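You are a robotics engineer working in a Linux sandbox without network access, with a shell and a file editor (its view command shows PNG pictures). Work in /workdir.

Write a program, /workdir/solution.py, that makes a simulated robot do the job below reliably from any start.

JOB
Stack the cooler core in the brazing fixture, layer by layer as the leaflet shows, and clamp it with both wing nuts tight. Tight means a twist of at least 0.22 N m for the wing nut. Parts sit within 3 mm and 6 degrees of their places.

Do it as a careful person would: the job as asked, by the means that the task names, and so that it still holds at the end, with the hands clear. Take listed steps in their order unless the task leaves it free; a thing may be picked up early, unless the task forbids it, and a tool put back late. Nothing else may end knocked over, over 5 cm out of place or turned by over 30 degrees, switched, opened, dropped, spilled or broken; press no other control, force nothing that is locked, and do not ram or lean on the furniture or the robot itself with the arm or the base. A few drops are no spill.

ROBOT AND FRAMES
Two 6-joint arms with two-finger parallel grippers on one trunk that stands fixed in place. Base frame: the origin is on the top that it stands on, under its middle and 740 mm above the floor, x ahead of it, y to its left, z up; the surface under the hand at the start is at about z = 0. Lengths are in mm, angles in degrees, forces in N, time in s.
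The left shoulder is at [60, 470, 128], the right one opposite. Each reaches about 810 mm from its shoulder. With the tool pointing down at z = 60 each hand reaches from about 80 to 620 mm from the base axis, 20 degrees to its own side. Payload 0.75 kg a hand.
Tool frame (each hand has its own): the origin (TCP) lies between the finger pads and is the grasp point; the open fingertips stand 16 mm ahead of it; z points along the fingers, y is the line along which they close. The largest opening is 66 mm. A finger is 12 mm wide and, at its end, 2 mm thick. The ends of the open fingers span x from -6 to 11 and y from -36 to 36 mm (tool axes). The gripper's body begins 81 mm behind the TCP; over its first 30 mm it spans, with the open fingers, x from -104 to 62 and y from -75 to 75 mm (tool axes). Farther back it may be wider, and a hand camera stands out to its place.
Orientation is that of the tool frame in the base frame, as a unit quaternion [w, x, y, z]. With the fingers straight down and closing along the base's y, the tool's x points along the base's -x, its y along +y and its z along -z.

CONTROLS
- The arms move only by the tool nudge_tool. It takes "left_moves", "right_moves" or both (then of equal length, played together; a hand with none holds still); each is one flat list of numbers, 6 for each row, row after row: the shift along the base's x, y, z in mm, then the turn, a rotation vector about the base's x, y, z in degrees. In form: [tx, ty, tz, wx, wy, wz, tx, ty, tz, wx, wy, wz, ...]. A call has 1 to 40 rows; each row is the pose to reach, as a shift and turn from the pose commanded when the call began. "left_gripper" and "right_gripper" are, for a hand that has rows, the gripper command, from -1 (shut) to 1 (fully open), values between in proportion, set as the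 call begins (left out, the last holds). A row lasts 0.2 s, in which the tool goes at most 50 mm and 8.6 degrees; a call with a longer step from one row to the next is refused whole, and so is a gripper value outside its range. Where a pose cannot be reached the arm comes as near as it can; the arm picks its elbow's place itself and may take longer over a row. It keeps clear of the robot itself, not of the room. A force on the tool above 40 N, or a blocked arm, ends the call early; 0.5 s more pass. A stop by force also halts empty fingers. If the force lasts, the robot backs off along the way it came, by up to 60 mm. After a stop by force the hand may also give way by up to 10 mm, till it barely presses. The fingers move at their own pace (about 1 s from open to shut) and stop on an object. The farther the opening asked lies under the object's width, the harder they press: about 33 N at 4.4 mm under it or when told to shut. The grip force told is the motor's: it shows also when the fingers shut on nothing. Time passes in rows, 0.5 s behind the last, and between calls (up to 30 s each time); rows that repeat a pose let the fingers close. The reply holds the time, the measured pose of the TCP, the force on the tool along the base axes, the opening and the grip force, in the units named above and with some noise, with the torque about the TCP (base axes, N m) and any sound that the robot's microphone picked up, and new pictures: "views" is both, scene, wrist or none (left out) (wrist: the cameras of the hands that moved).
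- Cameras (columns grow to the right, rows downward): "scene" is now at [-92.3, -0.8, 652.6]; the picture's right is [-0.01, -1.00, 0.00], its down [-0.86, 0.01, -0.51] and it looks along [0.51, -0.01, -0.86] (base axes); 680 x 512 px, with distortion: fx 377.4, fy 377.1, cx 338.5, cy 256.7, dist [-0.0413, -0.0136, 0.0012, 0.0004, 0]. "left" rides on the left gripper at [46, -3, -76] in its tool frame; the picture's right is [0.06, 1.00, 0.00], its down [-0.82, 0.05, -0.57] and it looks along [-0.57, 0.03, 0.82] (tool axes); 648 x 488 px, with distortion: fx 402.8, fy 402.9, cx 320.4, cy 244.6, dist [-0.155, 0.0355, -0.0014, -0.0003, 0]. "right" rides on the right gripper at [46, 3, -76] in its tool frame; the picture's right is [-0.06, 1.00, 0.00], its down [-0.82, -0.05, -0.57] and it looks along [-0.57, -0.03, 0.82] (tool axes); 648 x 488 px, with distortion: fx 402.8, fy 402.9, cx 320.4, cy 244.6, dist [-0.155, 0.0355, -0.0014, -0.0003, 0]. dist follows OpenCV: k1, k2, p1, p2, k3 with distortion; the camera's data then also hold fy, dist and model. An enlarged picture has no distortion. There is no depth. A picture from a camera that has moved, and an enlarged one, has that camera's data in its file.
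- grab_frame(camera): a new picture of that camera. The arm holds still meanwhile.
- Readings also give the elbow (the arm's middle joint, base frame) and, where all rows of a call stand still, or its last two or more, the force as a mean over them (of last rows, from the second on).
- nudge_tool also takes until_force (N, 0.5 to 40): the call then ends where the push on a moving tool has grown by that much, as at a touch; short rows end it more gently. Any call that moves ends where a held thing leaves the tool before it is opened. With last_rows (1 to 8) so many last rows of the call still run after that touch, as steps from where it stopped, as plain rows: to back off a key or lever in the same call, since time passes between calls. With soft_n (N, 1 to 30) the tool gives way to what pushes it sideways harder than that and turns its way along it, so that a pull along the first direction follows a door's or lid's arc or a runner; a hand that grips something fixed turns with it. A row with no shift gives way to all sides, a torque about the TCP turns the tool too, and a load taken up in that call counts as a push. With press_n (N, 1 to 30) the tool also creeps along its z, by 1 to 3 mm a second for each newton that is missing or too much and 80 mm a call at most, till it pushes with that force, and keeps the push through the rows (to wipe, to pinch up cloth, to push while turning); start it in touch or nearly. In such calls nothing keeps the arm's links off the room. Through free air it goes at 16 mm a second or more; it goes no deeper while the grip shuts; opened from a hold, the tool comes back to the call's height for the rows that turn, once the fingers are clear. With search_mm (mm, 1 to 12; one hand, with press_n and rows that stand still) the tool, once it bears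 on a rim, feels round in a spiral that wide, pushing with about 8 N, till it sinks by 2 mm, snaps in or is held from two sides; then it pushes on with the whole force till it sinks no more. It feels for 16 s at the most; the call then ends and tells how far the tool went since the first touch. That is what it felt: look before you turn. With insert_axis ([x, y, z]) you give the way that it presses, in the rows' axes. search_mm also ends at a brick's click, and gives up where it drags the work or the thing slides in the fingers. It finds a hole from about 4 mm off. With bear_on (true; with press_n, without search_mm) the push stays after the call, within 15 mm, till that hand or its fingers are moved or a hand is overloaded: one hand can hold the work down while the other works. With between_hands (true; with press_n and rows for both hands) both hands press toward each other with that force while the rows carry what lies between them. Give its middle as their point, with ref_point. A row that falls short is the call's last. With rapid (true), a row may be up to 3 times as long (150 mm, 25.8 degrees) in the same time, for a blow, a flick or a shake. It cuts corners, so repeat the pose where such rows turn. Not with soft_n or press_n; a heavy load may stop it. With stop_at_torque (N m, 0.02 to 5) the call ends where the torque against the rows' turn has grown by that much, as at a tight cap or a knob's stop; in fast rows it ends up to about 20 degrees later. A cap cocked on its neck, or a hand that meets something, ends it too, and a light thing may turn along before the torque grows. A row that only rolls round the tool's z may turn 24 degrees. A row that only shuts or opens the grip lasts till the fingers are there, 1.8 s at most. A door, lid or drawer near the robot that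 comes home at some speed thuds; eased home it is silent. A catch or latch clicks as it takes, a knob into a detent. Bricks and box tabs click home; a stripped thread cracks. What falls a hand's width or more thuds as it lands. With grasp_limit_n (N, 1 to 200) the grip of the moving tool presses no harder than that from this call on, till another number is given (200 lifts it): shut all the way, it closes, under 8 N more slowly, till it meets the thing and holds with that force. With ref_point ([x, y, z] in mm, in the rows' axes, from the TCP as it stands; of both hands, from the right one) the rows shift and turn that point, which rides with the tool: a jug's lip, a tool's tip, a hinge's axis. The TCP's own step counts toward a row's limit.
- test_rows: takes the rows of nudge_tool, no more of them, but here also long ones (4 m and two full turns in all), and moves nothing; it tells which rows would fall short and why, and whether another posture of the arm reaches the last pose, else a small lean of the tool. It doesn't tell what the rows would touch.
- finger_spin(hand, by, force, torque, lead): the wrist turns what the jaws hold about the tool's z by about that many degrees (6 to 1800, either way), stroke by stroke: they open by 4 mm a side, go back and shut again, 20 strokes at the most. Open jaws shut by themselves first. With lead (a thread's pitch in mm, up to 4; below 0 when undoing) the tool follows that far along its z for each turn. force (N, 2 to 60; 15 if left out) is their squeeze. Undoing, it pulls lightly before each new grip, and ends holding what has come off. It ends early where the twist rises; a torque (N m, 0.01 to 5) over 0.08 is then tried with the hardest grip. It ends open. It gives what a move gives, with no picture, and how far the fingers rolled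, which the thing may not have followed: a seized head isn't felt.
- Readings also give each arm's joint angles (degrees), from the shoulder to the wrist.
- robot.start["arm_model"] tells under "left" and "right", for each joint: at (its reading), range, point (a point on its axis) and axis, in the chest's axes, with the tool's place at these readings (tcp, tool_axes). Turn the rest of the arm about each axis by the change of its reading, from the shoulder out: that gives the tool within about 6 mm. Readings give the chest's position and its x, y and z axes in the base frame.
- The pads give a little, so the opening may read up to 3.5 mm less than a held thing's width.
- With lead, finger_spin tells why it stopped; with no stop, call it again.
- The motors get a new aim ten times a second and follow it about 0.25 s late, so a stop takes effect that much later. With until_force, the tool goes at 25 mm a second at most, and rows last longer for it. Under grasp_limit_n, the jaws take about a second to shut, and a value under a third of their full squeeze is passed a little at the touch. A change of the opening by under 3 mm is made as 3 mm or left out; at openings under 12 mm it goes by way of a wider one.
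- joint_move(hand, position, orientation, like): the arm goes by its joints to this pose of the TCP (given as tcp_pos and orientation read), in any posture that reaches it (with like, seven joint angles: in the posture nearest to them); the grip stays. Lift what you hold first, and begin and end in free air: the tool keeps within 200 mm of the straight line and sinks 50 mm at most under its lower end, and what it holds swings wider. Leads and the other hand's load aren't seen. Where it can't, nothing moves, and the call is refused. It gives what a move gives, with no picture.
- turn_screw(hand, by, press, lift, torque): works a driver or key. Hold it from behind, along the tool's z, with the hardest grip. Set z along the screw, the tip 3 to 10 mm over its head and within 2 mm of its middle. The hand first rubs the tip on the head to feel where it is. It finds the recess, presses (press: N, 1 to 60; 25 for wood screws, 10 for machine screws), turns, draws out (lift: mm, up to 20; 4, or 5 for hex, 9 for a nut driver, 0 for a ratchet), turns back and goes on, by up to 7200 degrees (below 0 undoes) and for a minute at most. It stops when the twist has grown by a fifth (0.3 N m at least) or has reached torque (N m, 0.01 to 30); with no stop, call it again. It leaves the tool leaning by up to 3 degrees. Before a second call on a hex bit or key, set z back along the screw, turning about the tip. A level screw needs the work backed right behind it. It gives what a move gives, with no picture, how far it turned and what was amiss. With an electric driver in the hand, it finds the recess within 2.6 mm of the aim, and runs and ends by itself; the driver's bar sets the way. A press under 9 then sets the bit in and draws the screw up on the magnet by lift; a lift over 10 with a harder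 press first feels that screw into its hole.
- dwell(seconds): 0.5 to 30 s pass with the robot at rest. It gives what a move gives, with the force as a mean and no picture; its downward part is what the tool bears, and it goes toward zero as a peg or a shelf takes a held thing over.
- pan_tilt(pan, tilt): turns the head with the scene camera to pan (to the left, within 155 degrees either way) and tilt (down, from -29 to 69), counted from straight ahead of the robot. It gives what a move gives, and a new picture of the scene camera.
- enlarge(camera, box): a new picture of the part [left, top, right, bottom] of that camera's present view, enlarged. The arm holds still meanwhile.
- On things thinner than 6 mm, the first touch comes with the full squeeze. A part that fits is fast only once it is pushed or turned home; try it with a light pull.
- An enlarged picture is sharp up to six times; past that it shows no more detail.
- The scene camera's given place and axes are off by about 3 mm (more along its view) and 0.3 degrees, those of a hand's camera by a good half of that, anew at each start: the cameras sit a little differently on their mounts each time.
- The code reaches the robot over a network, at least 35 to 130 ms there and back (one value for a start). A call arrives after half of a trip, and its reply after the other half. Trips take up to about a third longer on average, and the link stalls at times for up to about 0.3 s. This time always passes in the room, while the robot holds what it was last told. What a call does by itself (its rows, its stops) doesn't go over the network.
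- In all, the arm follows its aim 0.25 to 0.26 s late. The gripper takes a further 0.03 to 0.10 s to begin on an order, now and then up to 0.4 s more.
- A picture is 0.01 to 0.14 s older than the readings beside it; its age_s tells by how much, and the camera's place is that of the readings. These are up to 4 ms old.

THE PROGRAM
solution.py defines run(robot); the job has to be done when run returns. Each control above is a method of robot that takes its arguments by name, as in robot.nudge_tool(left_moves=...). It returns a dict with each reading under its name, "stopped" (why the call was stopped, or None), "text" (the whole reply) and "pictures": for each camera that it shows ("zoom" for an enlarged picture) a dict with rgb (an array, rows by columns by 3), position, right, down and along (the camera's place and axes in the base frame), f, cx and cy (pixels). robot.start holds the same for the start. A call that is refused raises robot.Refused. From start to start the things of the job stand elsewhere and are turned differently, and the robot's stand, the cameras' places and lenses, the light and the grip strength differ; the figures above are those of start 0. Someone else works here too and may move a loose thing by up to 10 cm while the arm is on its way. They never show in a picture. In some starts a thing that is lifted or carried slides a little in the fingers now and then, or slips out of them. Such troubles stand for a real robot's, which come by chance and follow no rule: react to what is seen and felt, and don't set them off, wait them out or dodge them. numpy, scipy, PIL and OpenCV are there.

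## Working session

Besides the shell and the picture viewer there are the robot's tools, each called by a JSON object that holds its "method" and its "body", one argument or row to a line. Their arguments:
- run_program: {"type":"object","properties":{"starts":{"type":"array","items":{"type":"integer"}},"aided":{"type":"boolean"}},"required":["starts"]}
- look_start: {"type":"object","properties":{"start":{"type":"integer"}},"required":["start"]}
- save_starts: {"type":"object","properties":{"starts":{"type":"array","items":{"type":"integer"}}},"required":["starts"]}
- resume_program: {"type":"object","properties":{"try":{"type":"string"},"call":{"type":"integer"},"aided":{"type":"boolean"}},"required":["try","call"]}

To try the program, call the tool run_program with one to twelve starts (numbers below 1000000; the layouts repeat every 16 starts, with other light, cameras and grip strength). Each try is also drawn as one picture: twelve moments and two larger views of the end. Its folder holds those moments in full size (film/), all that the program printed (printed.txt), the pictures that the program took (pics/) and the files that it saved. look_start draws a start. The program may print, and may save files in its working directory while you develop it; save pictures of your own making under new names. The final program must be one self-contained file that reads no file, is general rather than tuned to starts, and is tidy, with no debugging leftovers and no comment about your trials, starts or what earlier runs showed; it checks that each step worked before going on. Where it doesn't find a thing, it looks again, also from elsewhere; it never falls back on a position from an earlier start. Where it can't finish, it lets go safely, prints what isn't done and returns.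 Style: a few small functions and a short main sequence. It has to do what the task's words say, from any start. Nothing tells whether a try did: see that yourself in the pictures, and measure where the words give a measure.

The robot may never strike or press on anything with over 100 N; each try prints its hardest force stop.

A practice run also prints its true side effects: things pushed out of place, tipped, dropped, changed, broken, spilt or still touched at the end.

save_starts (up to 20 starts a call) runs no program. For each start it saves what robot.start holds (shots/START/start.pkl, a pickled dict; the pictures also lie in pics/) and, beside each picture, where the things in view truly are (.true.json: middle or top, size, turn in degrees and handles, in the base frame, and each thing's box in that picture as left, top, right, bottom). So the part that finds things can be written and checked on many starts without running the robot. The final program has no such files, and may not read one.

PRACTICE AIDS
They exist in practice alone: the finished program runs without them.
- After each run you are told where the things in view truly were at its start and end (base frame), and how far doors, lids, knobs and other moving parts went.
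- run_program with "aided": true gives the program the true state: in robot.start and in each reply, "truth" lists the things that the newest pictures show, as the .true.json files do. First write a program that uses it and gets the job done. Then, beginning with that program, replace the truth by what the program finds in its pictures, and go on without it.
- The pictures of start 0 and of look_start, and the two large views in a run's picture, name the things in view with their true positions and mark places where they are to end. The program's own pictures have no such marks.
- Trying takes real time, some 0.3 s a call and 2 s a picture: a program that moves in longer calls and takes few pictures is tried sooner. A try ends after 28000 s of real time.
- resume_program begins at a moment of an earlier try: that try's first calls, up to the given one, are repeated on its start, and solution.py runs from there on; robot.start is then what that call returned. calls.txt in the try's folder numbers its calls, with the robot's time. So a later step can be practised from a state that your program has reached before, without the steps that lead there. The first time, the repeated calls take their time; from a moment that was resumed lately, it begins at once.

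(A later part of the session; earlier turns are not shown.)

```bash
cd /workdir; cat src/50_arm.py src/60_bench.py
```

```text
# ---------------------------------------------------------------- the arms

DOWN = frame(turn=(0, 180, 0))
JOINTS = [0, 1, 3, 4, 5, 6]
WAIST, SHOULDER, ELBOW, ROLL, PITCH, SPIN = range(6)
FULL_GAP = 66.0
SCATTER = np.array([0.06, 0.12, 0.08, 0.08, 0.08, 0.08])
STIFFNESS = np.array([150, 150, 150, 20, 20, 20])  # N m a radian


def pointing_down(x, y, z, yaw=0, lean=0):
    return flat(x, y, z, yaw) @ DOWN @ frame(turn=(0, lean, 0))


class Chain:
    """An arm's links, as its model tells them."""

    def __init__(self, model, chest):
        self.zero, self.limits, self.axes = (np.array(model[key])[JOINTS] for key in ('at', 'range', 'axis'))
        self.limits[ELBOW, 0] = 19
        self.axes /= np.linalg.norm(self.axes, axis=1, keepdims=True)
        self.pivots = np.array(model['point'])[JOINTS] + chest
        self.tool = from_axes(model['tool_axes'], np.add(model['tcp'], chest))
        self.sense = np.sign(self.axes[SPIN] @ self.tool[:3, 2])

    def motion(self, joints):
        """The tool's pose, and its shift and turn along the base's axes for a degree of each joint."""
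        pose, axes, pivots = np.eye(4), [], []
        for axis, pivot, angle in zip(self.axes, self.pivots, joints - self.zero):
            axes.append(pose[:3, :3] @ axis)
            pivots.append(apply(pose, pivot))
            link = frame(turn=axis * angle)
            link[:3, 3] = pivot - link[:3, :3] @ pivot
            pose = pose @ link
        pose = pose @ self.tool
        return pose, np.c_[np.radians(np.cross(axes, pose[:3, 3] - pivots)), axes].T

    def pose(self, joints):
        return self.motion(joints)[0]

    def solve(self, pose, joints=None):
        """The joints for a pose, next to the given ones or else with the elbow up; None if out of reach."""
        if joints is None:
            bearing = pose[:3, 3] - self.pivots[WAIST]
            joints = np.array([np.degrees(np.arctan2(bearing[1], bearing[0])) * self.axes[WAIST, 2], 10, 80, 0, 80, 0])
            start = self.pose(joints)
            joints[SPIN] = step_between(start, pose)[5] * self.sense
        for _ in range(25):
            now, slopes = self.motion(joints)
            step = np.linalg.solve(slopes.T @ slopes + 1e-4 * np.eye(6), slopes.T @ row_between(now, pose))
            joints = joints + step * min(1, 25 / (np.abs(step).max() + 1e-9))
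            if np.abs(step).max() < 1e-3:
                return joints
        return None


class Arm:
    """One arm with its gripper and camera. Its poses are the true ones, in the head camera's map.

    The errors of its readings are six joint offsets, a shift of its foot and six of the camera's mount.
    A joint rests anywhere between two lags behind its aim, and moves only once the aim has passed one.
    """

    def __init__(self, robot, hand):
        self.robot, self.hand, self.side = robot, hand, 1 if hand == 'left' else -1
        self.chain = Chain(robot.start['arm_model'][hand], robot.start['chest position'])
        self.errors, self.doubt = np.zeros(15), spread(1.5, 1.5, 1.5, 2.5, 2.5, 2, [3] * 3, [1.5] * 3, [0.2] * 3)
        self.lags = np.array([(-0.12, 0.18), (-0.05, 0.55), (0, 0.75), (-0.12, 0.2), (-0.2, 0.15), (-0.15, 0.2)])
        self.held, self.hold, self.grip, self.halted = None, None, None, False
        self.read(robot.start)
        self.aim = self.joints
        self.mount = inverse(self.chain.tool) @ View(robot.start['pictures'][hand]).pose

    def read(self, reply):
        self.reply, self.gap = reply, reply[f'{self.hand}_finger_gap']
        told = frame(reply[f'{self.hand}_tcp_pos'])
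        told[:3, :3] = Rotation.from_quat(np.roll(reply[f'{self.hand}_orientation'], -1)).as_matrix()
        joints = np.array(reply[f'{self.hand}_joint angles'])[JOINTS]
        pose, slopes = self.chain.motion(joints)
        self.joints = joints + np.linalg.solve(slopes.T @ slopes + np.eye(6), slopes.T @ row_between(pose, told))

    def pose_at(self, joints, errors=None):
        errors = self.errors if errors is None else errors
        return frame(errors[6:9]) @ self.chain.pose(joints + errors[:6])

    @property
    def pose(self):
        return self.pose_at(self.joints)

    def joints_for(self, pose, near=None, spare=1):
        """The readings at which the tool truly has that pose; None if it can't, with some degrees to spare."""
        joints = self.chain.solve(frame(-self.errors[6:9]) @ pose, None if near is None else near + self.errors[:6])
        if joints is None:
            return None
        joints -= self.errors[:6]
        if near is None:
            joints[SPIN] = (joints[SPIN] + 180) % 360 - 180
        room = np.minimum(joints - self.chain.limits[:, 0], self.chain.limits[:, 1] - joints)
        return joints if (room > spare).all() else None

    def need(self, pose, near=None):
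        joints = self.joints_for(pose, near)
        if joints is None:
            raise Trouble(f'the {self.hand} arm does not reach {pose[:3, 3].round()}')
        return joints

    # ------------------------------------------------------------ moving

    def sag(self, joints):
        """How far each joint yields to a weight of 1 N on the tool."""
        return -np.degrees(np.degrees(self.chain.motion(joints)[1][2]) / 1000 / STIFFNESS)

    def strain(self, joints, weight):
        """The torque on the shoulder, in N m, from the arm itself and a weight on the tool."""
        own = np.sin(np.radians(joints[SHOULDER] + np.array([11.3, joints[ELBOW]]))) @ (6.8, 4.15)
        return own + weight * np.radians(self.sag(joints)[SHOULDER]) * STIFFNESS[SHOULDER]

    def lags_at(self, joints):
        """How far each joint rests behind its aim after a turn up and down; both grow with the load."""
        carried = self.sag(joints) * (self.held.weight if self.held else 0)
        own = np.outer(np.arange(6) == SHOULDER, (0.04, 0.235)) * self.strain(joints, 0)
        return self.lags + own + carried[:, None]

    def send(self, aims, **options):
        """Plays a list of joint aims, one row each. Gives why the robot stopped, or None."""
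        for first in range(0, len(aims), 20):
            start, part, lag = self.chain.pose(self.aim), aims[first:first + 20], self.joints - self.aim
            rows = np.array([row_between(start, self.chain.pose(aim)) for aim in part])
            for before, turn in zip(rows[:, 3:], rows[1:, 3:]):
                if np.linalg.norm(turn - before) > 180:
                    turn -= 360 * turn / np.linalg.norm(turn)
            self.read(self.robot.nudge_tool(**{f'{self.hand}_moves': rows.ravel().tolist()}, **options))
            self.aim = part[-1]
            if stopped := self.reply['stopped']:
                self.aim, self.halted = self.joints - lag, True
            if self.held and ('left the tool' in (stopped or '') or self.gap < self.hold.width / 2):
                lost, self.held = self.held, None
                lost.astray, lost.pose = True, self.pose @ self.grip
                raise Trouble(f'the {lost.kind} slipped out of the {self.hand} hand')
            if stopped:
                return stopped
        return None

    def jump(self, joints):
        """Goes by the joints to an aim that is told outright, so that the aim is known again."""
        pose = self.chain.pose(joints)
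        self.read(self.robot.joint_move(
            hand=self.hand, position=pose[:3, 3].tolist(), like=np.insert(joints, 2, 0).tolist(),
            orientation=np.roll(Rotation.from_matrix(pose[:3, :3]).as_quat(), 1).tolist()))
        self.aim, self.halted = joints, False

    def follow(self, path, push=None, **options):
        """Leads the joints along a path of readings with their lags taken up, then slackens the aim against creep.

        Where the tool may touch something, push is how hard it bears down, in N. Elsewhere, what is
        left of the way tells how the lags have changed.
        """
        turns = np.diff(np.vstack([self.joints, path]), axis=0)
        moving = np.abs(turns).sum(0) > 0.04
        edge = np.arange(6), (turns[-2:].sum(0) < 0).astype(int)
        slack = self.lags_at(path[-1]).mean(1)
        lag, taut = self.joints - self.aim, np.where(moving, self.lags_at(path[-1])[edge], slack)
        taut -= self.sag(path[-1]) * (push or 0)
        shares = np.minimum(np.arange(1, len(path) + 1) / np.ceil(len(path) / 3), 1)
        aims = [joints - lag - (taut - lag) * share for joints, share in zip(path, shares)]
        if stopped := self.send(aims + [aims[-1]] * 3 + [path[-1] - slack], **options):
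            raise Trouble(f'the {self.hand} arm was stopped: {stopped}')
        if push is None and not self.halted:
            left = np.clip(self.joints - path[-1], -1, 1) * moving
            self.lags += 0.25 * left[:, None]
            self.lags[edge] += 0.35 * left

    def line(self, goal, pace):
        """The joints along a straight line to a pose, eased at both ends, with rows of up to pace mm."""
        start, row = self.pose, row_between(self.pose, goal)
        count = int(np.ceil(1.57 * max(np.linalg.norm(row[:3]) / pace, np.linalg.norm(row[3:]) / 7)))
        path = [self.joints]
        for share in eased(count):
            pose = frame(turn=row[3:] * share) @ start
            pose[:3, 3] = start[:3, 3] + row[:3] * share
            path.append(self.need(pose, path[-1]))
        return path[1:]

    def glide(self, goal, pace=25, **options):
        self.follow(self.line(goal, pace), **options)

    def swing(self, start, end):
        """The joints on the way between two postures, never lower than the line between the tool's heights."""
        ends = self.pose_at(start), self.pose_at(end)
        poses = [self.pose_at(start + (end - start) * share) for share in np.linspace(0, 1, 9)]
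        rows = np.array([row_between(a, b) for a, b in zip(poses, poses[1:])])
        size = max(np.linalg.norm(rows[:, :3], axis=1).max() / 40, np.linalg.norm(rows[:, 3:], axis=1).max() / 7)
        path = []
        for share in eased(int(np.ceil(1.57 * 8 * size))):
            joints = start + (end - start) * share
            pose = self.pose_at(joints)
            lack = ends[0][2, 3] * (1 - share) + ends[1][2, 3] * share - pose[2, 3]
            higher = self.joints_for(raised(pose, lack), joints) if lack > 0.1 else None
            path.append(joints if higher is None else higher)
        return path

    def travel(self, goal, **options):
        self.follow(self.swing(self.joints, self.need(goal)), **options)

    def trim(self, goal, within=0.6, rounds=4, **options):
        """Nudges those joints that bring the fingertips nearest to their goal in spite of their scatter."""
        weights = np.array([1, 1, 0.25, 0.5, 0.5, 1])
        for _ in range(rounds):
            error = row_between(self.pose @ frame(TIP), goal @ frame(TIP)) * weights
            if np.linalg.norm(error) < within:
                break
            slopes = self.chain.motion(self.joints + self.errors[:6])[1]
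            slopes[:3] += np.radians(np.cross(slopes[3:].T, self.pose[:3, :3] @ TIP)).T
            slopes *= weights[:, None]
            steps = [np.linalg.lstsq(slopes * moving, error, rcond=None)[0] for moving in product((0, 1), repeat=6)]
            step = min(steps[1:], key=lambda step: np.sum((slopes @ step - error) ** 2)
                       + np.sum((slopes * SCATTER * (np.abs(step) > 1e-6)) ** 2))
            self.follow([self.joints + step], **options)

    def reach(self, goal, pace=25, **options):
        self.glide(goal, pace, **options)
        self.trim(goal)

    @property
    def spin(self):
        """The last joint's angle, counted the way that a nut is screwed on."""
        return self.joints[SPIN] * self.chain.sense

    def spin_to(self, spin, pace, **options):
        """Waits for the jaws, then turns the last joint alone. Gives why the robot stopped, or None."""
        angle = spin - self.spin
        turns = np.r_[0, 0, np.linspace(0, angle, int(np.ceil(abs(angle) / pace)) + 1), angle]
        return self.send(list(self.aim + np.outer(turns * self.chain.sense, np.arange(6) == SPIN)), **options)

    def set_gap(self, gap, **options):
        self.send([self.aim] * 2, **self.jaws(gap), **options)

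    def jaws(self, gap):
        return {f'{self.hand}_gripper': float(np.clip(2 * gap / FULL_GAP - 1, -1, 1))}

    def park(self):
        joints = self.need(pointing_down(230, 520 * self.side, 260))
        if np.abs(joints - self.joints).max() > 8:
            self.follow(self.swing(self.joints, joints))
            self.jump(self.aim)

    def stretch(self, poses):
        """How far the wrist is from the shoulder at a pose."""
        return np.linalg.norm(poses[..., :3, 3] - 200 * poses[..., :3, 2] - self.chain.pivots[SHOULDER], axis=-1)

    # ------------------------------------------------------------ seeing

    def camera(self, errors=None):
        """The hand camera's pose in the tool's frame."""
        errors = self.errors if errors is None else errors
        return frame(errors[9:12], errors[12:]) @ self.mount

    def picture(self):
        """A picture from the hand with the fingers masked; the readings are renewed from its place."""
        view = View(self.robot.grab_frame(camera=self.hand)['pictures'][self.hand])
        self.joints = self.chain.solve(view.pose @ inverse(self.mount), self.joints)
        for body in on_jaws(FINGER, self.gap) + on_jaws(KNUCKLE, self.gap):
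            view.cover(apply(inverse(self.camera()), body), 5)
        view.pose = self.pose @ self.camera()
        return view

    def hide_in(self, view):
        """Masks the gripper in a view of the head camera."""
        for body in [*on_jaws(FINGER, self.gap), HAND_RAIL, HAND_BODY * (1, 0.35, 1)]:
            view.cover(apply(inverse(view.pose) @ self.pose, body), 6)
        return view

    def first_pictures(self):
        yield self.robot.start['pictures'][self.hand]
        yield self.robot.grab_frame(camera=self.hand)['pictures'][self.hand]

    def find_mount(self, picture):
        """Measures how the camera sits on the gripper from where the fingertips show."""
        fingers = Shape(*on_jaws(FINGER, self.gap))

        def scene(x):
            return [(fingers, inverse(self.camera(np.r_[np.zeros(9), x])), 1)]
        view, prior = View(picture), self.doubt[9:, 9:]
        view.open[250:] = 0
        fit = Fit([(view, scene)], prior, search(view, scene, prior, (8, 5, 3)))
        if fit.quality() > 0.5:
            self.errors[9:], self.doubt[9:, 9:] = fit.x, fit.covariance + spread([0.15] * 3, [0.02] * 3)
        return fit.quality() > 0.5

    def take_bearings(self, things):
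        """Compares a picture with the map and corrects the errors by it. Tells whether they matched."""
        view = self.picture()
        back = inverse(view.pose)
        slopes = np.array([step_between(view.pose, self.pose_at(self.joints, errors) @ self.camera(errors)) / 0.01
                           for errors in self.errors + np.eye(15) / 100]).T
        prior = slopes @ self.doubt @ slopes.T + spread([0.4] * 3, [0.08] * 3)
        marks = [(t.shape, back @ t.pose, 0 if 'fin' in t.kind else 1) for t in things]

        def scene(x):
            undo = inverse(frame(x[:3], x[3:]))
            return [(shape, undo @ pose, weight) for shape, pose, weight in marks]
        fit = Fit([(view, scene)], prior, search(view, scene, prior))
        if fit.quality() > 0.6:
            gain = self.doubt @ slopes.T @ np.linalg.inv(prior)
            self.errors = self.errors + gain @ fit.x
            self.doubt = self.doubt - gain @ (prior - fit.covariance) @ gain.T
        return fit.quality() > 0.6


def eased(count):
    """Shares of a way, from just past 0 to 1, that begin and end slowly."""
    return (1 - np.cos(np.linspace(0, np.pi, max(count, 1) + 1)[1:])) / 2



# ---------------------------------------------------------------- the bench, and where a hand fits

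TRAVEL_HEIGHT, LOOK_HEIGHT = 140, 30
MOST_STRAIN = 11.8  # N m that a shoulder surely lifts
SPARE = np.array([7, 7, 1, 7, 7, 7])  # degrees that a plan leaves to each joint's limit
HALF_TURN = flat(yaw=180)


def both_ways(pose):
    return pose, pose @ HALF_TURN


def lattice(corners, spacing):
    """Points all through a body that is given by its eight corners."""
    points = np.reshape(corners, (2, 2, 2, 3)).astype(float)
    for axis in range(3):
        ends = np.moveaxis(points, axis, 0)
        count = int(np.linalg.norm(ends[1] - ends[0], axis=-1).max() / spacing[axis]) + 2
        points = np.moveaxis(np.linspace(ends[0], ends[1], count), 0, axis)
    return points.reshape(-1, 3)


FINGER_POINTS = np.vstack([lattice(FINGER, (6, 6, 3)), lattice(KNUCKLE, (7, 7, 30))])
BODY_POINTS = np.vstack([lattice(HAND_CAMERA, (7, 7, 30)), lattice(HAND_BODY, (8, 8, 90))])


class Hold:
    """A way to grip a thing: the tool's pose in its frame, the width between the jaws, and what it costs."""

    def __init__(self, kind, offset, lean, roll=0, crosswise=False, leeway=12):
        self.width = SIZES[kind][not crosswise]
        self.opening = min(self.width + (8 if kind == 'narrow fin' else 14), FULL_GAP)
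        roll *= np.degrees(np.arcsin(7.5 / self.opening))
        height = (4.3 if roll else GRIPS[kind][0]) + 5.15 * abs(np.sin(np.radians(lean)))
        self.pose = (flat(yaw=90 * crosswise) @ frame((offset, 0, height), (roll, 0, 0))
                     @ pointing_down(0, 0, 0, 0, lean) @ frame(-TIP))
        self.cost = (lean / 10) ** 2 + (offset / leeway) ** 2 + 6 * bool(roll) + crosswise


def holds(thing, rough, sliding):
    """The holds that suit the fixture, or also rougher ones that only serve to bring a thing nearer; cheapest first."""
    kind, farthest = thing.kind, 70 if sliding else 60 if rough and thing.astray else 20
    leeway = 40 if sliding else 7 if kind == 'pressure bar' else 12 if farthest == 20 else 20
    offsets = {'wing nut': [-TIP[0]], 'short bar': [0]}.get(kind, np.linspace(-farthest, farthest, 7 if farthest == 60 else 5))
    leans = range(-40, 41, 5) if rough else [0] if kind == 'wing nut' else range(-25, 26, 5)
    rolls = (0, -1, 1) if rough and kind not in ON_RACK else [0]
    found = [Hold(kind, *choice, leeway=leeway) for choice in product(offsets, leans, rolls)]
    if rough and kind == 'short bar':
        found += [Hold(kind, offset, lean, crosswise=True) for offset, lean in product((0, -15, 15), leans)]
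    return sorted(found, key=lambda hold: hold.cost)


Plan = namedtuple('Plan', 'cost thing arm hold start end sliding', defaults=[None] * 6)


class Bench:
    """The robot, the things of the job, and a map of how high everything stands."""

    def __init__(self, robot):
        self.robot, self.arms = robot, [Arm(robot, hand) for hand in ('left', 'right')]
        for arm in self.arms:
            arm.park()
            if not any(arm.find_mount(picture) for picture in arm.first_pictures()):
                raise Trouble(f'the {arm.hand} camera does not show its fingers')
        self.head, self.things = Head(robot), []
        views = self.head.tiles()
        self.head.level(views, take_stock(TopView(views), []))
        self.survey(views)
        if 'fixture' in missing(self.things):
            raise Trouble('the fixture is not to be seen')
        self.fixture = next(thing for thing in self.things if thing.kind == 'fixture')
        if self.fixture.pose[0, 1] < 0:
            self.fixture.pose = self.fixture.pose @ HALF_TURN
        self.check_fixture()
        for arm in self.arms:
            self.calibrate(arm)
        self.frame, self.before = apply(self.fixture.pose, self.fixture.shape.points), None

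    def survey(self, views=None):
        """Maps the table anew with both arms out of the way."""
        for arm in self.arms:
            arm.park()
        top = TopView(views or self.head.tiles())
        self.things = take_stock(top, self.things)
        self.unknown = grown(top.tallest_unknown(), 2)
        self.room = cv2.distanceTransform((np.maximum(self.unknown, self.heights()) < 100).astype(np.uint8),
                                          cv2.DIST_L2, 5)

    def close_up(self):
        return self.head.close_up(apply(self.fixture.pose, self.fixture.shape.points))

    def overview(self):
        """The whole table and the fixture, in the same two pictures each time, with both arms out of the way."""
        for arm in self.arms:
            arm.park()
        return [self.head.picture(), self.head.close_up(self.frame)]

    def check_fixture(self):
        locate(self.close_up(), self.fixture, spread(1, 1, 0.3, 0.05, 0.05, 0.5), self.stack())

    def calibrate(self, arm):
        """Lets an arm take its bearings from several sides."""
        (x, y), side = self.fixture.pose[:2, 3], arm.side
        matched = 0
        for place in [(x, y + 130 * side, 230, -90 * side, 0), (x + 140, 200 * side, 200, 0, 0),
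                      (x + 30, 330 * side, 180, -90 * side, -15), (x, y + 50 * side, 150, -90 * side, 10),
                      (x + 120, 170 * side, 160, -150 * side, 0), (x + 170, 280 * side, 160, -40 * side, 15)]:
            if arm.joints_for(pointing_down(*place)) is not None:
                arm.travel(pointing_down(*place))
                matched += arm.take_bearings(self.landmarks())
        arm.park()
        if matched < 3:
            raise Trouble(f'the {arm.hand} arm did not find its bearings')

    def landmarks(self):
        return [thing for thing in self.things if thing.sure and not thing.astray]

    def stack(self):
        return [thing for thing in self.things if thing.stacked]

    def loose(self, kind):
        """The things of a kind that are yet to be stacked; only those that got away, if there are any."""
        things = [thing for thing in self.things if thing.kind == kind and not thing.stacked]
        return [thing for thing in things if thing.astray] or things

    def heights(self, without=None, sunk=8):
        """The map of the robot and the known things. The base and the stack are sunk, as the fingers touch their tops."""
        bodies, base = [post(x, y, ring) for x, y, rings in ROBOT for ring in rings], SHAPES['fixture'].bodies[0]
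        for thing in self.things:
            if thing is not without:
                bodies += [apply(raised(thing.pose, -sunk * (thing.stacked or body is base)), body)
                           for body in thing.shape.bodies]
        heights = np.zeros(MAP_SIZE, np.float32)
        for body in sorted(bodies, key=lambda body: body[:, 2].max()):
            paint(heights, body, body[:, 2].max())
        return grown(heights, 2 if sunk else 0)

    def hover(self, arm, pose):
        """The nearest pose at travelling height, within reach, where the hand has room to turn."""
        shifts = np.array([(x, y, TRAVEL_HEIGHT - pose[2, 3]) for x, y in product(range(-200, 201, 10), repeat=2)])
        poses = np.repeat(pose[None], len(shifts), 0)
        poses[:, :3, 3] += shifts
        fine = (arm.stretch(poses) < 590) & (self.room[cells(poses[:, :3, 3] - 90 * pose[:3, 2])] > 135)
        return poses[np.argmin(np.linalg.norm(shifts, axis=1) + 1e3 * ~fine)]

    def effort(self, arm, hold, place, rise, heights, weight):
        """What it costs an arm to come down on a place with a weight, the last part straight; inf if it can't."""
        pose = place @ hold.pose
        high = raised(pose, rise)
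        if max(arm.stretch(pose), arm.stretch(high)) > 603:
            return np.inf
        hover = self.hover(arm, high)
        postures = [arm.joints_for(p, spare=SPARE) for p in (pose, high, hover)]
        if (any(joints is None or arm.strain(joints, weight) > MOST_STRAIN for joints in postures)
                or np.ptp(postures, axis=0).max() > 100):
            return np.inf
        hand = np.vstack([BODY_POINTS, *on_jaws(FINGER_POINTS, hold.opening)])
        way = [apply(high, hand) + share * (hover - high)[:3, 3] for share in np.linspace(0, 1, 6)]
        points = np.array([apply(pose, hand), *way])
        known, unknown = (ground[cells(points)].T > np.maximum(points[..., 2] - 3, 0)
                          for ground in (heights, self.unknown))
        if known[:, :len(BODY_POINTS)].any():
            return np.inf
        straight = max(0, 45 - min(joints[ELBOW] for joints in postures[:2])) / 15
        return straight ** 2 + 30 * known.any() + known.sum() + 4 * unknown.any() + unknown.sum() / 50

    def plan(self, thing, start, goal, rise=LOOK_HEIGHT, rough=False, sliding=False):
        """The cheapest way to carry or slide a thing between two poses."""
        best, heights, weight = Plan(np.inf), self.heights(without=thing), 0 if sliding else thing.weight
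        for hold, arm in product(holds(thing, rough, sliding), self.arms):
            if hold.cost >= best.cost:
                break
            starts = [(self.effort(arm, hold, pose, LOOK_HEIGHT, heights, weight), pose) for pose in both_ways(start)]
            if hold.cost + min(map(first, starts)) < best.cost:
                ends = [(self.effort(arm, hold, pose, rise, heights, weight), pose) for pose in both_ways(goal)]
                for (taking, taken), (leaving, left) in (zip if sliding else product)(starts, ends):
                    best = min(best, Plan(hold.cost + taking + leaving, thing, arm, hold, taken, left, sliding), key=first)
        return best

    def bare(self, thing, margin):
        """A test of whether a thing would have bare table round it at a pose."""
        taken = grown(np.uint8(np.maximum(self.unknown, self.heights(without=thing)) > 0), margin)
        outline = lattice(block(*thing.size), (10, 10, 99))
        return lambda pose: not taken[cells(apply(pose, outline))].any()

    def free_spots(self, thing):
        """Bare places on the table for a thing, those that both arms reach best coming first."""
        spots = [flat(x, y, 0, yaw) for x, y, yaw in product(range(140, 480, 20), range(-300, 301, 20), (0, 45, 90, 135))]
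        return sorted(filter(self.bare(thing, 16), spots), key=lambda spot: max(arm.stretch(spot @ DOWN) for arm in self.arms))

    def slides(self, thing):
        """Places to which a thing can be slid over bare table, as near to each arm as may be."""
        bare, spots = self.bare(thing, 6), []
        for step in circle(0, 0, 0, 10):
            spots += takewhile(bare, (frame(step * count) @ thing.pose for count in range(1, 21)))
        return [spot for arm in self.arms
                for spot in sorted(spots, key=lambda spot: max(arm.stretch(spot @ DOWN), 440))[:9:4]]

    def relays(self, thing):
        """Plans that only bring a thing to a handier place."""
        if thing.weight > 2:
            yield from (self.plan(thing, thing.pose, spot, rough=True, sliding=True) for spot in self.slides(thing))
        if thing.astray:
            yield self.plan(thing, thing.pose, thing.home, rough=True)
        if thing.kind != 'thin sheet':
            yield from (self.plan(thing, thing.pose, spot, rough=True) for spot in self.free_spots(thing)[:40:5])
```

```bash
cd /workdir; cat src/70_handling.py
```

```text
# ---------------------------------------------------------------- taking, carrying and leaving things

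def approach(bench, arm, pose):
    """Brings a hand to travelling height near a pose, with the other arm out of the way."""
    for other in bench.arms:
        if other is not arm:
            other.park()
    arm.travel(bench.hover(arm, pose))


def lower(arm, goal, pace=8, within=2, slack=3.5, push=0, **options):
    """Goes down to a pose, bearing down harder while that brings it nearer; it may end up to slack mm above it.

    Gives the push that it took to get there.
    """
    short = np.inf
    for _ in range(4):
        arm.glide(goal, pace, push=push, **options)
        before, short = short, arm.pose[2, 3] - goal[2, 3]
        if short < within:
            return push
        blocked = push > 2 and before - short < 0.7
        push += short / -(arm.chain.motion(arm.joints)[1][2] @ arm.sag(arm.joints))
        if blocked or push > 8:
            break
    if short > max(within + 1.5, slack):
        raise Trouble(f'the {arm.hand} hand met something {short:.0f} mm too early')
    return 0


def rise(bench, arm, height):
    """Goes straight up as far as the arm reaches, to that height at most, and then to travelling height."""
    for lift in np.arange(height - arm.pose[2, 3], 3, -5):
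        if arm.joints_for(raised(arm.pose, lift), arm.joints) is not None:
            arm.glide(raised(arm.pose, lift), 15)
            break
    hover = bench.hover(arm, arm.pose)
    if arm.joints_for(hover, arm.joints) is None:
        hover = pointing_down(*hover[:3, 3], yaw_of(hover @ DOWN))
    arm.glide(hover)
    if arm.halted:
        arm.jump(arm.aim)


def look_at(bench, arm, thing, hold):
    """Brings the open hand close over a thing, and gives the thing as the hand's camera sees it."""
    approach(bench, arm, raised(thing.pose @ hold.pose, LOOK_HEIGHT))
    arm.take_bearings(bench.landmarks())
    seen, others = copy(thing), [other for other in bench.things if other is not thing]
    doubt = spread(4, 4, 1 if thing.sure else 3, 0.3, 0.3, 3) if lies_flat(thing.pose) else ASTRAY
    for _ in range(3):
        aimed = seen.pose
        lower(arm, raised(aimed @ hold.pose, LOOK_HEIGHT), 25, 6, **arm.jaws(FULL_GAP))
        if locate(arm.picture(), seen, doubt, others) is None:
            raise Trouble(f'the {thing.kind} is not where it was')
        if np.abs(step_between(aimed, seen.pose)[[0, 1, 5]]).max() < 4:
            break
    return seen


def sort_plates(bench):
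    """Tells the thick plates from the thin sheets by how high their tops lie on the rack."""
    plates, tops = [thing for thing in bench.things if not thing.sure], []
    for plate in plates:
        plan = bench.plan(plate, plate.pose, plate.pose)
        if plan.arm is None:
            raise Trouble('no arm reaches one of the plates')
        plate.pose = plan.start
        seen = look_at(bench, plan.arm, plate, plan.hold)
        tops.append(seen.pose[2, 3] + seen.size[2])
        plate.pose = flat(*seen.pose[:2, 3], RACK_TOP, yaw_of(seen.pose))
        rise(bench, plan.arm, 0)
    for kind, k in zip(sorted(plate.kind for plate in plates), np.argsort(tops)[::-1]):
        plates[k].kind, plates[k].sure = kind, True
    bench.before = bench.overview()


def take(bench, plan):
    """Grips a thing; the jaws centre and square it."""
    thing, arm, hold = plan.thing, plan.arm, plan.hold
    thing.pose = plan.start
    goal = look_at(bench, arm, thing, hold).pose @ hold.pose
    arm.glide(raised(goal, 18), **arm.jaws(hold.opening))
    lower(arm, goal, slack=7 if thing.kind in ON_RACK else 4)
    arm.trim(raised(goal, max(arm.pose[2, 3] - goal[2, 3], 0)), 1, 3, push=0)
    arm.set_gap(0, grasp_limit_n=GRIPS[thing.kind][1])
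    if not -6 < arm.gap - hold.width < 2:
        raise Trouble(f'the jaws closed to {arm.gap:.0f} mm on the {thing.kind}')
    arm.hold, arm.grip = hold, moved(np.eye(4), step_between(arm.pose, goal) * (1, 0, 1, 0, 1, 0)) @ inverse(hold.pose)
    if plan.sliding:
        arm.glide(raised(plan.end @ inverse(arm.grip), 1), 10, push=0)
    for view in bench.before if not thing.astray else ():
        view.cover(apply(inverse(view.pose) @ thing.pose, thing.shape.points), 3)
    arm.held, thing.astray = thing, False


def check_grip(arm):
    """Measures by the hand's camera how the held thing sits in the fingers. Gives the view and the doubt left."""
    thing, view = arm.held, arm.picture()
    thing.pose = arm.pose @ arm.grip
    doubt = locate(view, thing, spread(3, 1, 2, 0.7, 3, 0.7), must_tell=[int(thing.size[0] > 100)])
    if doubt is None:
        raise Trouble(f'the {thing.kind} does not show between the fingers')
    arm.grip = inverse(arm.pose) @ thing.pose
    return view, doubt


def check_aim(bench, arm):
    """Measures the held thing against the fixture: a long one from the head, a short one from the hand."""
    thing, error = arm.held, spread([0.8] * 3, [0.15] * 3)
    if thing.kind in CRESTS:
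        seen = Thing(thing.kind, arm.pose @ arm.grip)
        locate(arm.hide_in(bench.close_up()), seen, spread(3, 1.5, 1, 1, 1, 1.5))
        arm.grip = arm.grip @ flat(x=step_between(arm.pose @ arm.grip, seen.pose)[0])
        return
    view, doubt = check_grip(arm)
    if thing.size[0] > 100:
        locate(arm.hide_in(bench.close_up()), thing, doubt + error)
    else:
        seen = Thing('fixture', bench.fixture.pose)
        locate(view, seen, error, [thing, *bench.stack()])
        thing.pose = bench.fixture.pose @ inverse(seen.pose) @ thing.pose
    arm.grip = inverse(arm.pose) @ thing.pose


def let_go(bench, arm, height):
    """Stops pushing, opens the fingers a little and draws the hand away upward."""
    arm.follow([arm.joints], push=arm.held.weight / 2)
    thing, arm.held = arm.held, None
    thing.pose = arm.pose @ arm.grip
    arm.set_gap(arm.gap + 11)
    rise(bench, arm, height)


def set_down(bench, arm, spot, sliding=False):
    """Leaves the held thing on the table or the rack."""
    thing, goal = arm.held, spot @ inverse(arm.grip)
    if not sliding:
        approach(bench, arm, raised(goal, LOOK_HEIGHT))
        lower(arm, raised(goal, LOOK_HEIGHT), 25, 6)
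        lower(arm, goal, slack=20)
    let_go(bench, arm, goal[2, 3] + LOOK_HEIGHT)
    thing.pose = thing.home = flat(*thing.pose[:2, 3], spot[2, 3], yaw_of(thing.pose))


def put_back(bench, arm):
    """Leaves the held thing where it came from, or else on a free spot."""
    thing, heights = arm.held, bench.heights(without=arm.held)
    spots = [pose for spot in (thing.home, *bench.free_spots(thing)[:100:5]) for pose in both_ways(spot)]
    set_down(bench, arm, min(spots, key=lambda spot: max(bench.effort(arm, arm.hold, spot, LOOK_HEIGHT, heights, 0), 8)))


def track_down(bench, thing):
    """Finds a thing that got away: roughly by what has changed in the head's pictures, then from a hand as well."""
    evidence, ground = [changes(*pair) for pair in zip(bench.overview(), bench.before)], bench.heights(thing, 0)
    middle = hunt(thing, evidence, ground, thing.pose[:3, 3], 100)[:3, 3]
    views = [bench.head.close_up(middle + block(1, 1, 0) * (max(thing.size) + 40))]
    arm = min(bench.arms, key=lambda arm: arm.stretch(frame(middle) @ DOWN))
    for yaw in (-50, -140):
        approach(bench, arm, flat(*middle, yaw * arm.side) @ pointing_down(-60, 0, 0))
        views.append(arm.picture())
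    pose = hunt(thing, evidence + [features(view, thing) for view in views], ground, middle, 40)
    others = [(other.shape, other.pose, 0) for other in bench.things if other is not thing]

    def scene(view):
        return lambda x: [(shape, inverse(view.pose) @ place, weight)
                          for shape, place, weight in [(thing.shape, moved(pose, x), 1), *others]]
    fit = Fit([(view, scene(view)) for view in views], spread(1, 1, 0.5, 0.1, 0.1, 1) if lies_flat(pose) else ASTRAY / 4)
    if fit.quality() < 0.45:
        raise Trouble(f'the {thing.kind} is not to be found')
    thing.pose = pose if thing.kind in CRESTS else moved(pose, fit.x)


def fetch(bench, kind, goal, clearance):
    """Takes the handiest thing of a kind in a grip that suits the goal, by way of another spot if need be.

    Gives the arm, and the goal turned the way round that suits it.
    """
    if not bench.loose(kind):
        raise Trouble(f'no {kind} is to be seen')
    direct = plan = min((bench.plan(thing, thing.pose, goal, clearance) for thing in bench.loose(kind)), key=first)
    for relay in (relay for thing in bench.loose(kind) if direct.cost > 5 for relay in bench.relays(thing)):
        if relay.cost + 4 < plan.cost:
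            cost = relay.cost + 4 + bench.plan(relay.thing, relay.end, goal, clearance).cost
            plan = min(plan, relay._replace(cost=cost), key=first)
    if plan.arm is None:
        raise Trouble(f'no arm can bring the {kind} to its place')
    take(bench, plan)
    if not plan.sliding:
        rise(bench, plan.arm, plan.arm.pose[2, 3] + LOOK_HEIGHT)
    if plan is direct:
        return plan.arm, plan.end
    set_down(bench, plan.arm, plan.end, plan.sliding)
    return fetch(bench, kind, goal, clearance)


# ---------------------------------------------------------------- the stack

Part = namedtuple('Part', 'kind place way', defaults=[(0, 0), [(0, 0, 0)]])  # in the fixture's frame, on its layer

# First a bar, then the fin, which is brought up to it, then the other bar into the room that is left.
WIDE = [Part('short bar', (75, 0), [(74.5, 0, 1)]),
        Part('wide fin', (1, 0), [(-5.6, 0, 2), (3.5, 0, 1)]),
        Part('short bar', (-75, 0), [(-74.2, 0, 14), (-75.8, 0, 12), (-75.5, 0, 1)])]
NARROW = [Part('long bar', (0, 22), [(0, 21.5, 1)]),
          Part('narrow fin', (0, -7.5), [(0, -7.5, 0.5)]),
          Part('long bar', (0, -22), [(0, -21.2, 15), (0, -22.8, 12), (0, -22.5, 1)])]
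PLATE, SHEET = [Part('thick plate')], [Part('thin sheet')]
LAYERS = [PLATE, WIDE, SHEET, NARROW, SHEET, WIDE, PLATE, [Part('graphite block')], [Part('pressure bar')]]


def line_up(bench, arm, pose):
    """Brings the held thing to a pose just over the studs, and makes sure by the cameras that it is there."""
    approach(bench, arm, pose @ inverse(arm.grip))
    if arm.held.kind not in CRESTS:
        check_grip(arm)
    arm.reach(pose @ inverse(arm.grip))
    for _ in range(4):
        check_aim(bench, arm)
        error = step_between(pose, arm.pose @ arm.grip)
        arm.trim(pose @ inverse(arm.grip))
        if np.abs(error[[0, 1, 5]] * (1, 1, 1.5)).max() < 1.2:
            return
    raise Trouble(f'the {arm.held.kind} does not come to rest over its place')


def lies_at(thing, place):
    """Whether a thing's pose, either way round, is as near to its place as the cameras can tell."""
    limits = [4.5 if length <= 10 else 2.8 for length in thing.size[:2]] + [2.5, 6, 3, 4]
    if thing.kind in CRESTS:
        limits[1] = 8
    return any((np.abs(step_between(place, pose)) < limits).all() for pose in both_ways(thing.pose))


def push_fin_home(bench, level):
    """Pushes the narrow fin up to the first long bar with the shut fingers."""
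    fin = next(thing for thing in bench.stack() if thing.kind == 'narrow fin')
    middle = bench.fixture.pose @ flat(0, 0, level + 1)
    plan, push = bench.plan(fin, middle, middle), 0
    poses = [frame(middle[:3, :3] @ (0, y, z)) @ plan.start @ plan.hold.pose
             for y, z in ((-34, 20), (-34, 0), (-25, 0), (-16.5, 0), (-22, 2))]
    approach(bench, plan.arm, poses[0])
    lower(plan.arm, poses[0], 25, 6, **plan.arm.jaws(0))
    for pose in poses[1:]:
        push = lower(plan.arm, pose, 4, slack=5, push=push)
    rise(bench, plan.arm, STUD_TOP + 25)
    fin.pose = middle @ flat(0, 1, -1)


def lay_in(bench, part, level):
    """Brings a part and lowers it, along the points of its way, onto the layer whose top is at that level."""
    crowded = part is NARROW[-1]  # the fin leaves no room for a finger, so the bar drops the last bit
    if crowded:
        push_fin_home(bench, level)
    planned = bench.fixture.pose @ flat(*part.way[0][:2], level + 4 - min(GRIPS[part.kind][0], 0))
    arm, entry = fetch(bench, part.kind, planned, STUD_TOP + 1 - level)
    thing, turn, push = arm.held, inverse(planned) @ entry, 0
    line_up(bench, arm, raised(entry, STUD_TOP + 1 - level))
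    lowest = max(0, (9.7 if crowded else 0.7) - apply(inverse(arm.grip), FINGER[[0, 4]])[:, 2].min())
    for count, (x, y, z) in enumerate(part.way):
        pose = bench.fixture.pose @ flat(x, y, level + max(z, lowest)) @ turn @ inverse(arm.grip)
        push = lower(arm, pose, 3 if count else 8, slack=3.5 if crowded else 5.5, push=push)
        if part.kind in ('short bar', 'long bar') and count in (0, 2):
            arm.trim(pose, 0.8, 3, push=push)
    let_go(bench, arm, STUD_TOP + 25)
    return thing


def stack_part(bench, part, level):
    """Lays a part in its place and checks by the head camera that it lies there, unless it has dropped right into it."""
    place = bench.fixture.pose @ flat(*part.place, level)
    dropped_in = next((thing for thing in bench.loose(part.kind) if lies_at(thing, place)), None)
    thing = dropped_in or lay_in(bench, part, level)
    views, thing.pose = bench.overview(), place
    if not dropped_in:
        shows = locate(views[1], thing, spread(2, 2, 1, 1, 1, 1.5), [*bench.stack(), bench.fixture]) is not None
        if not (shows and lies_at(thing, place)):
            thing.astray = True
            raise Trouble(f'the {part.kind} does not lie in its place')
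    bench.before, thing.pose, thing.stacked, thing.astray = views, place, True, False
```

```bash
cd /workdir; cat src/80_nuts.py src/90_main.py
```

```text
# ---------------------------------------------------------------- the wing nuts

THREAD_TOP, TIGHT = 81.0, 0.36  # mm, N m
STROKE_END, STROKE, WING_LEAD = 150, 215, 45  # a finger's edge meets a wing this far past the middle between the two
CLEAR_GAP, DRIVING_GAP = 54, 19.5


def start_nut(bench, x):
    """Lets a wing nut down over a stud's plain tip and turns it into the thread."""
    arm, entry = fetch(bench, 'wing nut', bench.fixture.pose @ flat(x, 0, THREAD_TOP, 90), 20)
    if arm.need(entry @ inverse(arm.grip))[SPIN] * arm.chain.sense > 12:
        entry = entry @ HALF_TURN
    line_up(bench, arm, raised(entry, STUD_TOP + 5 - THREAD_TOP))
    lower(arm, raised(entry, -2) @ inverse(arm.grip), 3, 4)
    arm.spin_to(min(arm.spin + 180, 165), 15)
    nut = arm.held
    nut.stacked = True
    let_go(bench, arm, 0)
    nut.pose = flat(*entry[:3, 3], yaw_of(nut.pose))


def between_wings(arm, nut, level):
    """The pose, and the wrist's angle, with the fingers midway between a nut's wings and a stroke ahead of them."""
    pose = pointing_down(*nut.pose[:2, 3], level + 5 + TIP[2], yaw_of(nut.pose) + 90)
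    first, spin = STROKE_END - STROKE - 20, (arm.chain.solve(pose) - arm.errors[:6])[SPIN] * arm.chain.sense
    start = first + (spin - first) % 180
    return pose @ flat(yaw=start - spin), start


def is_down(arm, nut, level):
    """Looks how a nut's wings stand, and tells whether it is down on the pressure bar."""
    seen, guesses = Thing(nut.kind, nut.pose), [nut.pose @ flat(yaw=yaw) for yaw in range(0, 180, 30)]
    if locate(arm.picture(), seen, spread(1, 1, 3, 0.3, 0.3, 10), guesses=guesses) is None:
        raise Trouble('a wing nut does not show on its stud')
    nut.pose = flat(*nut.pose[:2, 3], seen.pose[2, 3], yaw_of(seen.pose))
    return seen.pose[2, 3] < level + 4.5


def drive_wings(arm, nut, level, snug):
    """Pushes the wings round with the fingers' edges, in small steps once the nut is snug. Tells if it got tight."""
    tight, twists = False, [0]
    for _ in range(18):
        pose, start = between_wings(arm, nut, level)
        arm.spin_to(start, 22, **arm.jaws(CLEAR_GAP))
        arm.trim(pose, 1.6, push=0)
        snug = snug or arm.spin_to(STROKE_END, 14, stop_at_torque=0.12, **arm.jaws(DRIVING_GAP))
        while snug and not tight and arm.spin < STROKE_END + 10:
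            stopped = arm.spin_to(arm.spin + 8, 2, stop_at_torque=0.25, **arm.jaws(DRIVING_GAP))
            twists.append(arm.reply[f'{arm.hand}_torque'][2])
            tight = 'torque' in (stopped or '') or np.mean(twists[-2:]) > TIGHT
        nut.pose = flat(*nut.pose[:3, 3], yaw_of(arm.pose) + 90 + WING_LEAD)
        if tight:
            break
    arm.spin_to(arm.spin - WING_LEAD, 10, **arm.jaws(CLEAR_GAP))
    return tight


def tighten_nut(bench, x, level):
    """Screws a stud's nut down till it is tight, and sees that it then sits on the pressure bar."""
    stud = apply(bench.fixture.pose, (x, 0, level))
    nut = min((t for t in bench.stack() if t.kind == 'wing nut'), key=lambda t: np.linalg.norm(t.pose[:3, 3] - stud))
    arm = min(bench.arms, key=lambda arm: arm.stretch(nut.pose @ DOWN))
    pose, _ = between_wings(arm, nut, level)
    approach(bench, arm, raised(pose, LOOK_HEIGHT))
    lower(arm, raised(pose, LOOK_HEIGHT), 25, 6, **arm.jaws(CLEAR_GAP))
    lower(arm, pose)
    if not drive_wings(arm, nut, level, snug=is_down(arm, nut, level)):
        raise Trouble('a wing nut does not get tight')
    if not is_down(arm, nut, level):
        raise Trouble('a wing nut is stuck above the pressure bar')
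    rise(bench, arm, STUD_TOP + 40)


# ---------------------------------------------------------------- the job

TRIES = 6


def withdraw(bench):
    """Draws both hands back and lays down what one still holds."""
    for arm in bench.arms:
        if arm.held is None and 3 < arm.gap < FULL_GAP - 4:
            arm.set_gap(arm.gap + 11)
        if arm.pose[2, 3] < TRAVEL_HEIGHT - 10 or arm.halted:
            rise(bench, arm, STUD_TOP + 25)
        if arm.held:
            put_back(bench, arm)
    for arm in bench.arms:
        arm.park()


def recover(bench):
    withdraw(bench)
    for thing in bench.things:
        if thing.astray:
            track_down(bench, thing)
    bench.survey()
    bench.check_fixture()


def persist(bench, step, *details):
    """Tries a step till it works, with a new look at the table after each failure."""
    for attempt in range(TRIES):
        try:
            if attempt:
                recover(bench)
            return step(bench, *details)
        except (Trouble, bench.robot.Refused) as trouble:
            print(f'Trouble: {trouble}.')
    raise Trouble('the step keeps failing')


def job():
    """The steps in their order, each with its name."""
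    yield 'sort the plates', sort_plates
    level = BASE_TOP
    for number, layer in enumerate(LAYERS, 1):
        for part in layer:
            yield f'lay a {part.kind} in layer {number}', stack_part, part, level
        level += SIZES[part.kind][2]
    for name, x in (('right', STUD_X), ('left', -STUD_X)):
        yield f'put the {name} wing nut on', start_nut, x
        yield f'tighten the {name} wing nut', tighten_nut, x, level
    yield 'check the right wing nut again', tighten_nut, STUD_X, level


def run(robot):
    steps, bench = list(job()), None
    try:
        bench = Bench(robot)
        while steps:
            persist(bench, *steps[0][1:])
            steps.pop(0)
        for arm in bench.arms:
            arm.park()
        print('The core is stacked and both wing nuts are tight.')
    except Trouble as trouble:
        print(f'Giving up: {trouble}. Not done: {"; ".join(step[0] for step in steps)}.')
```

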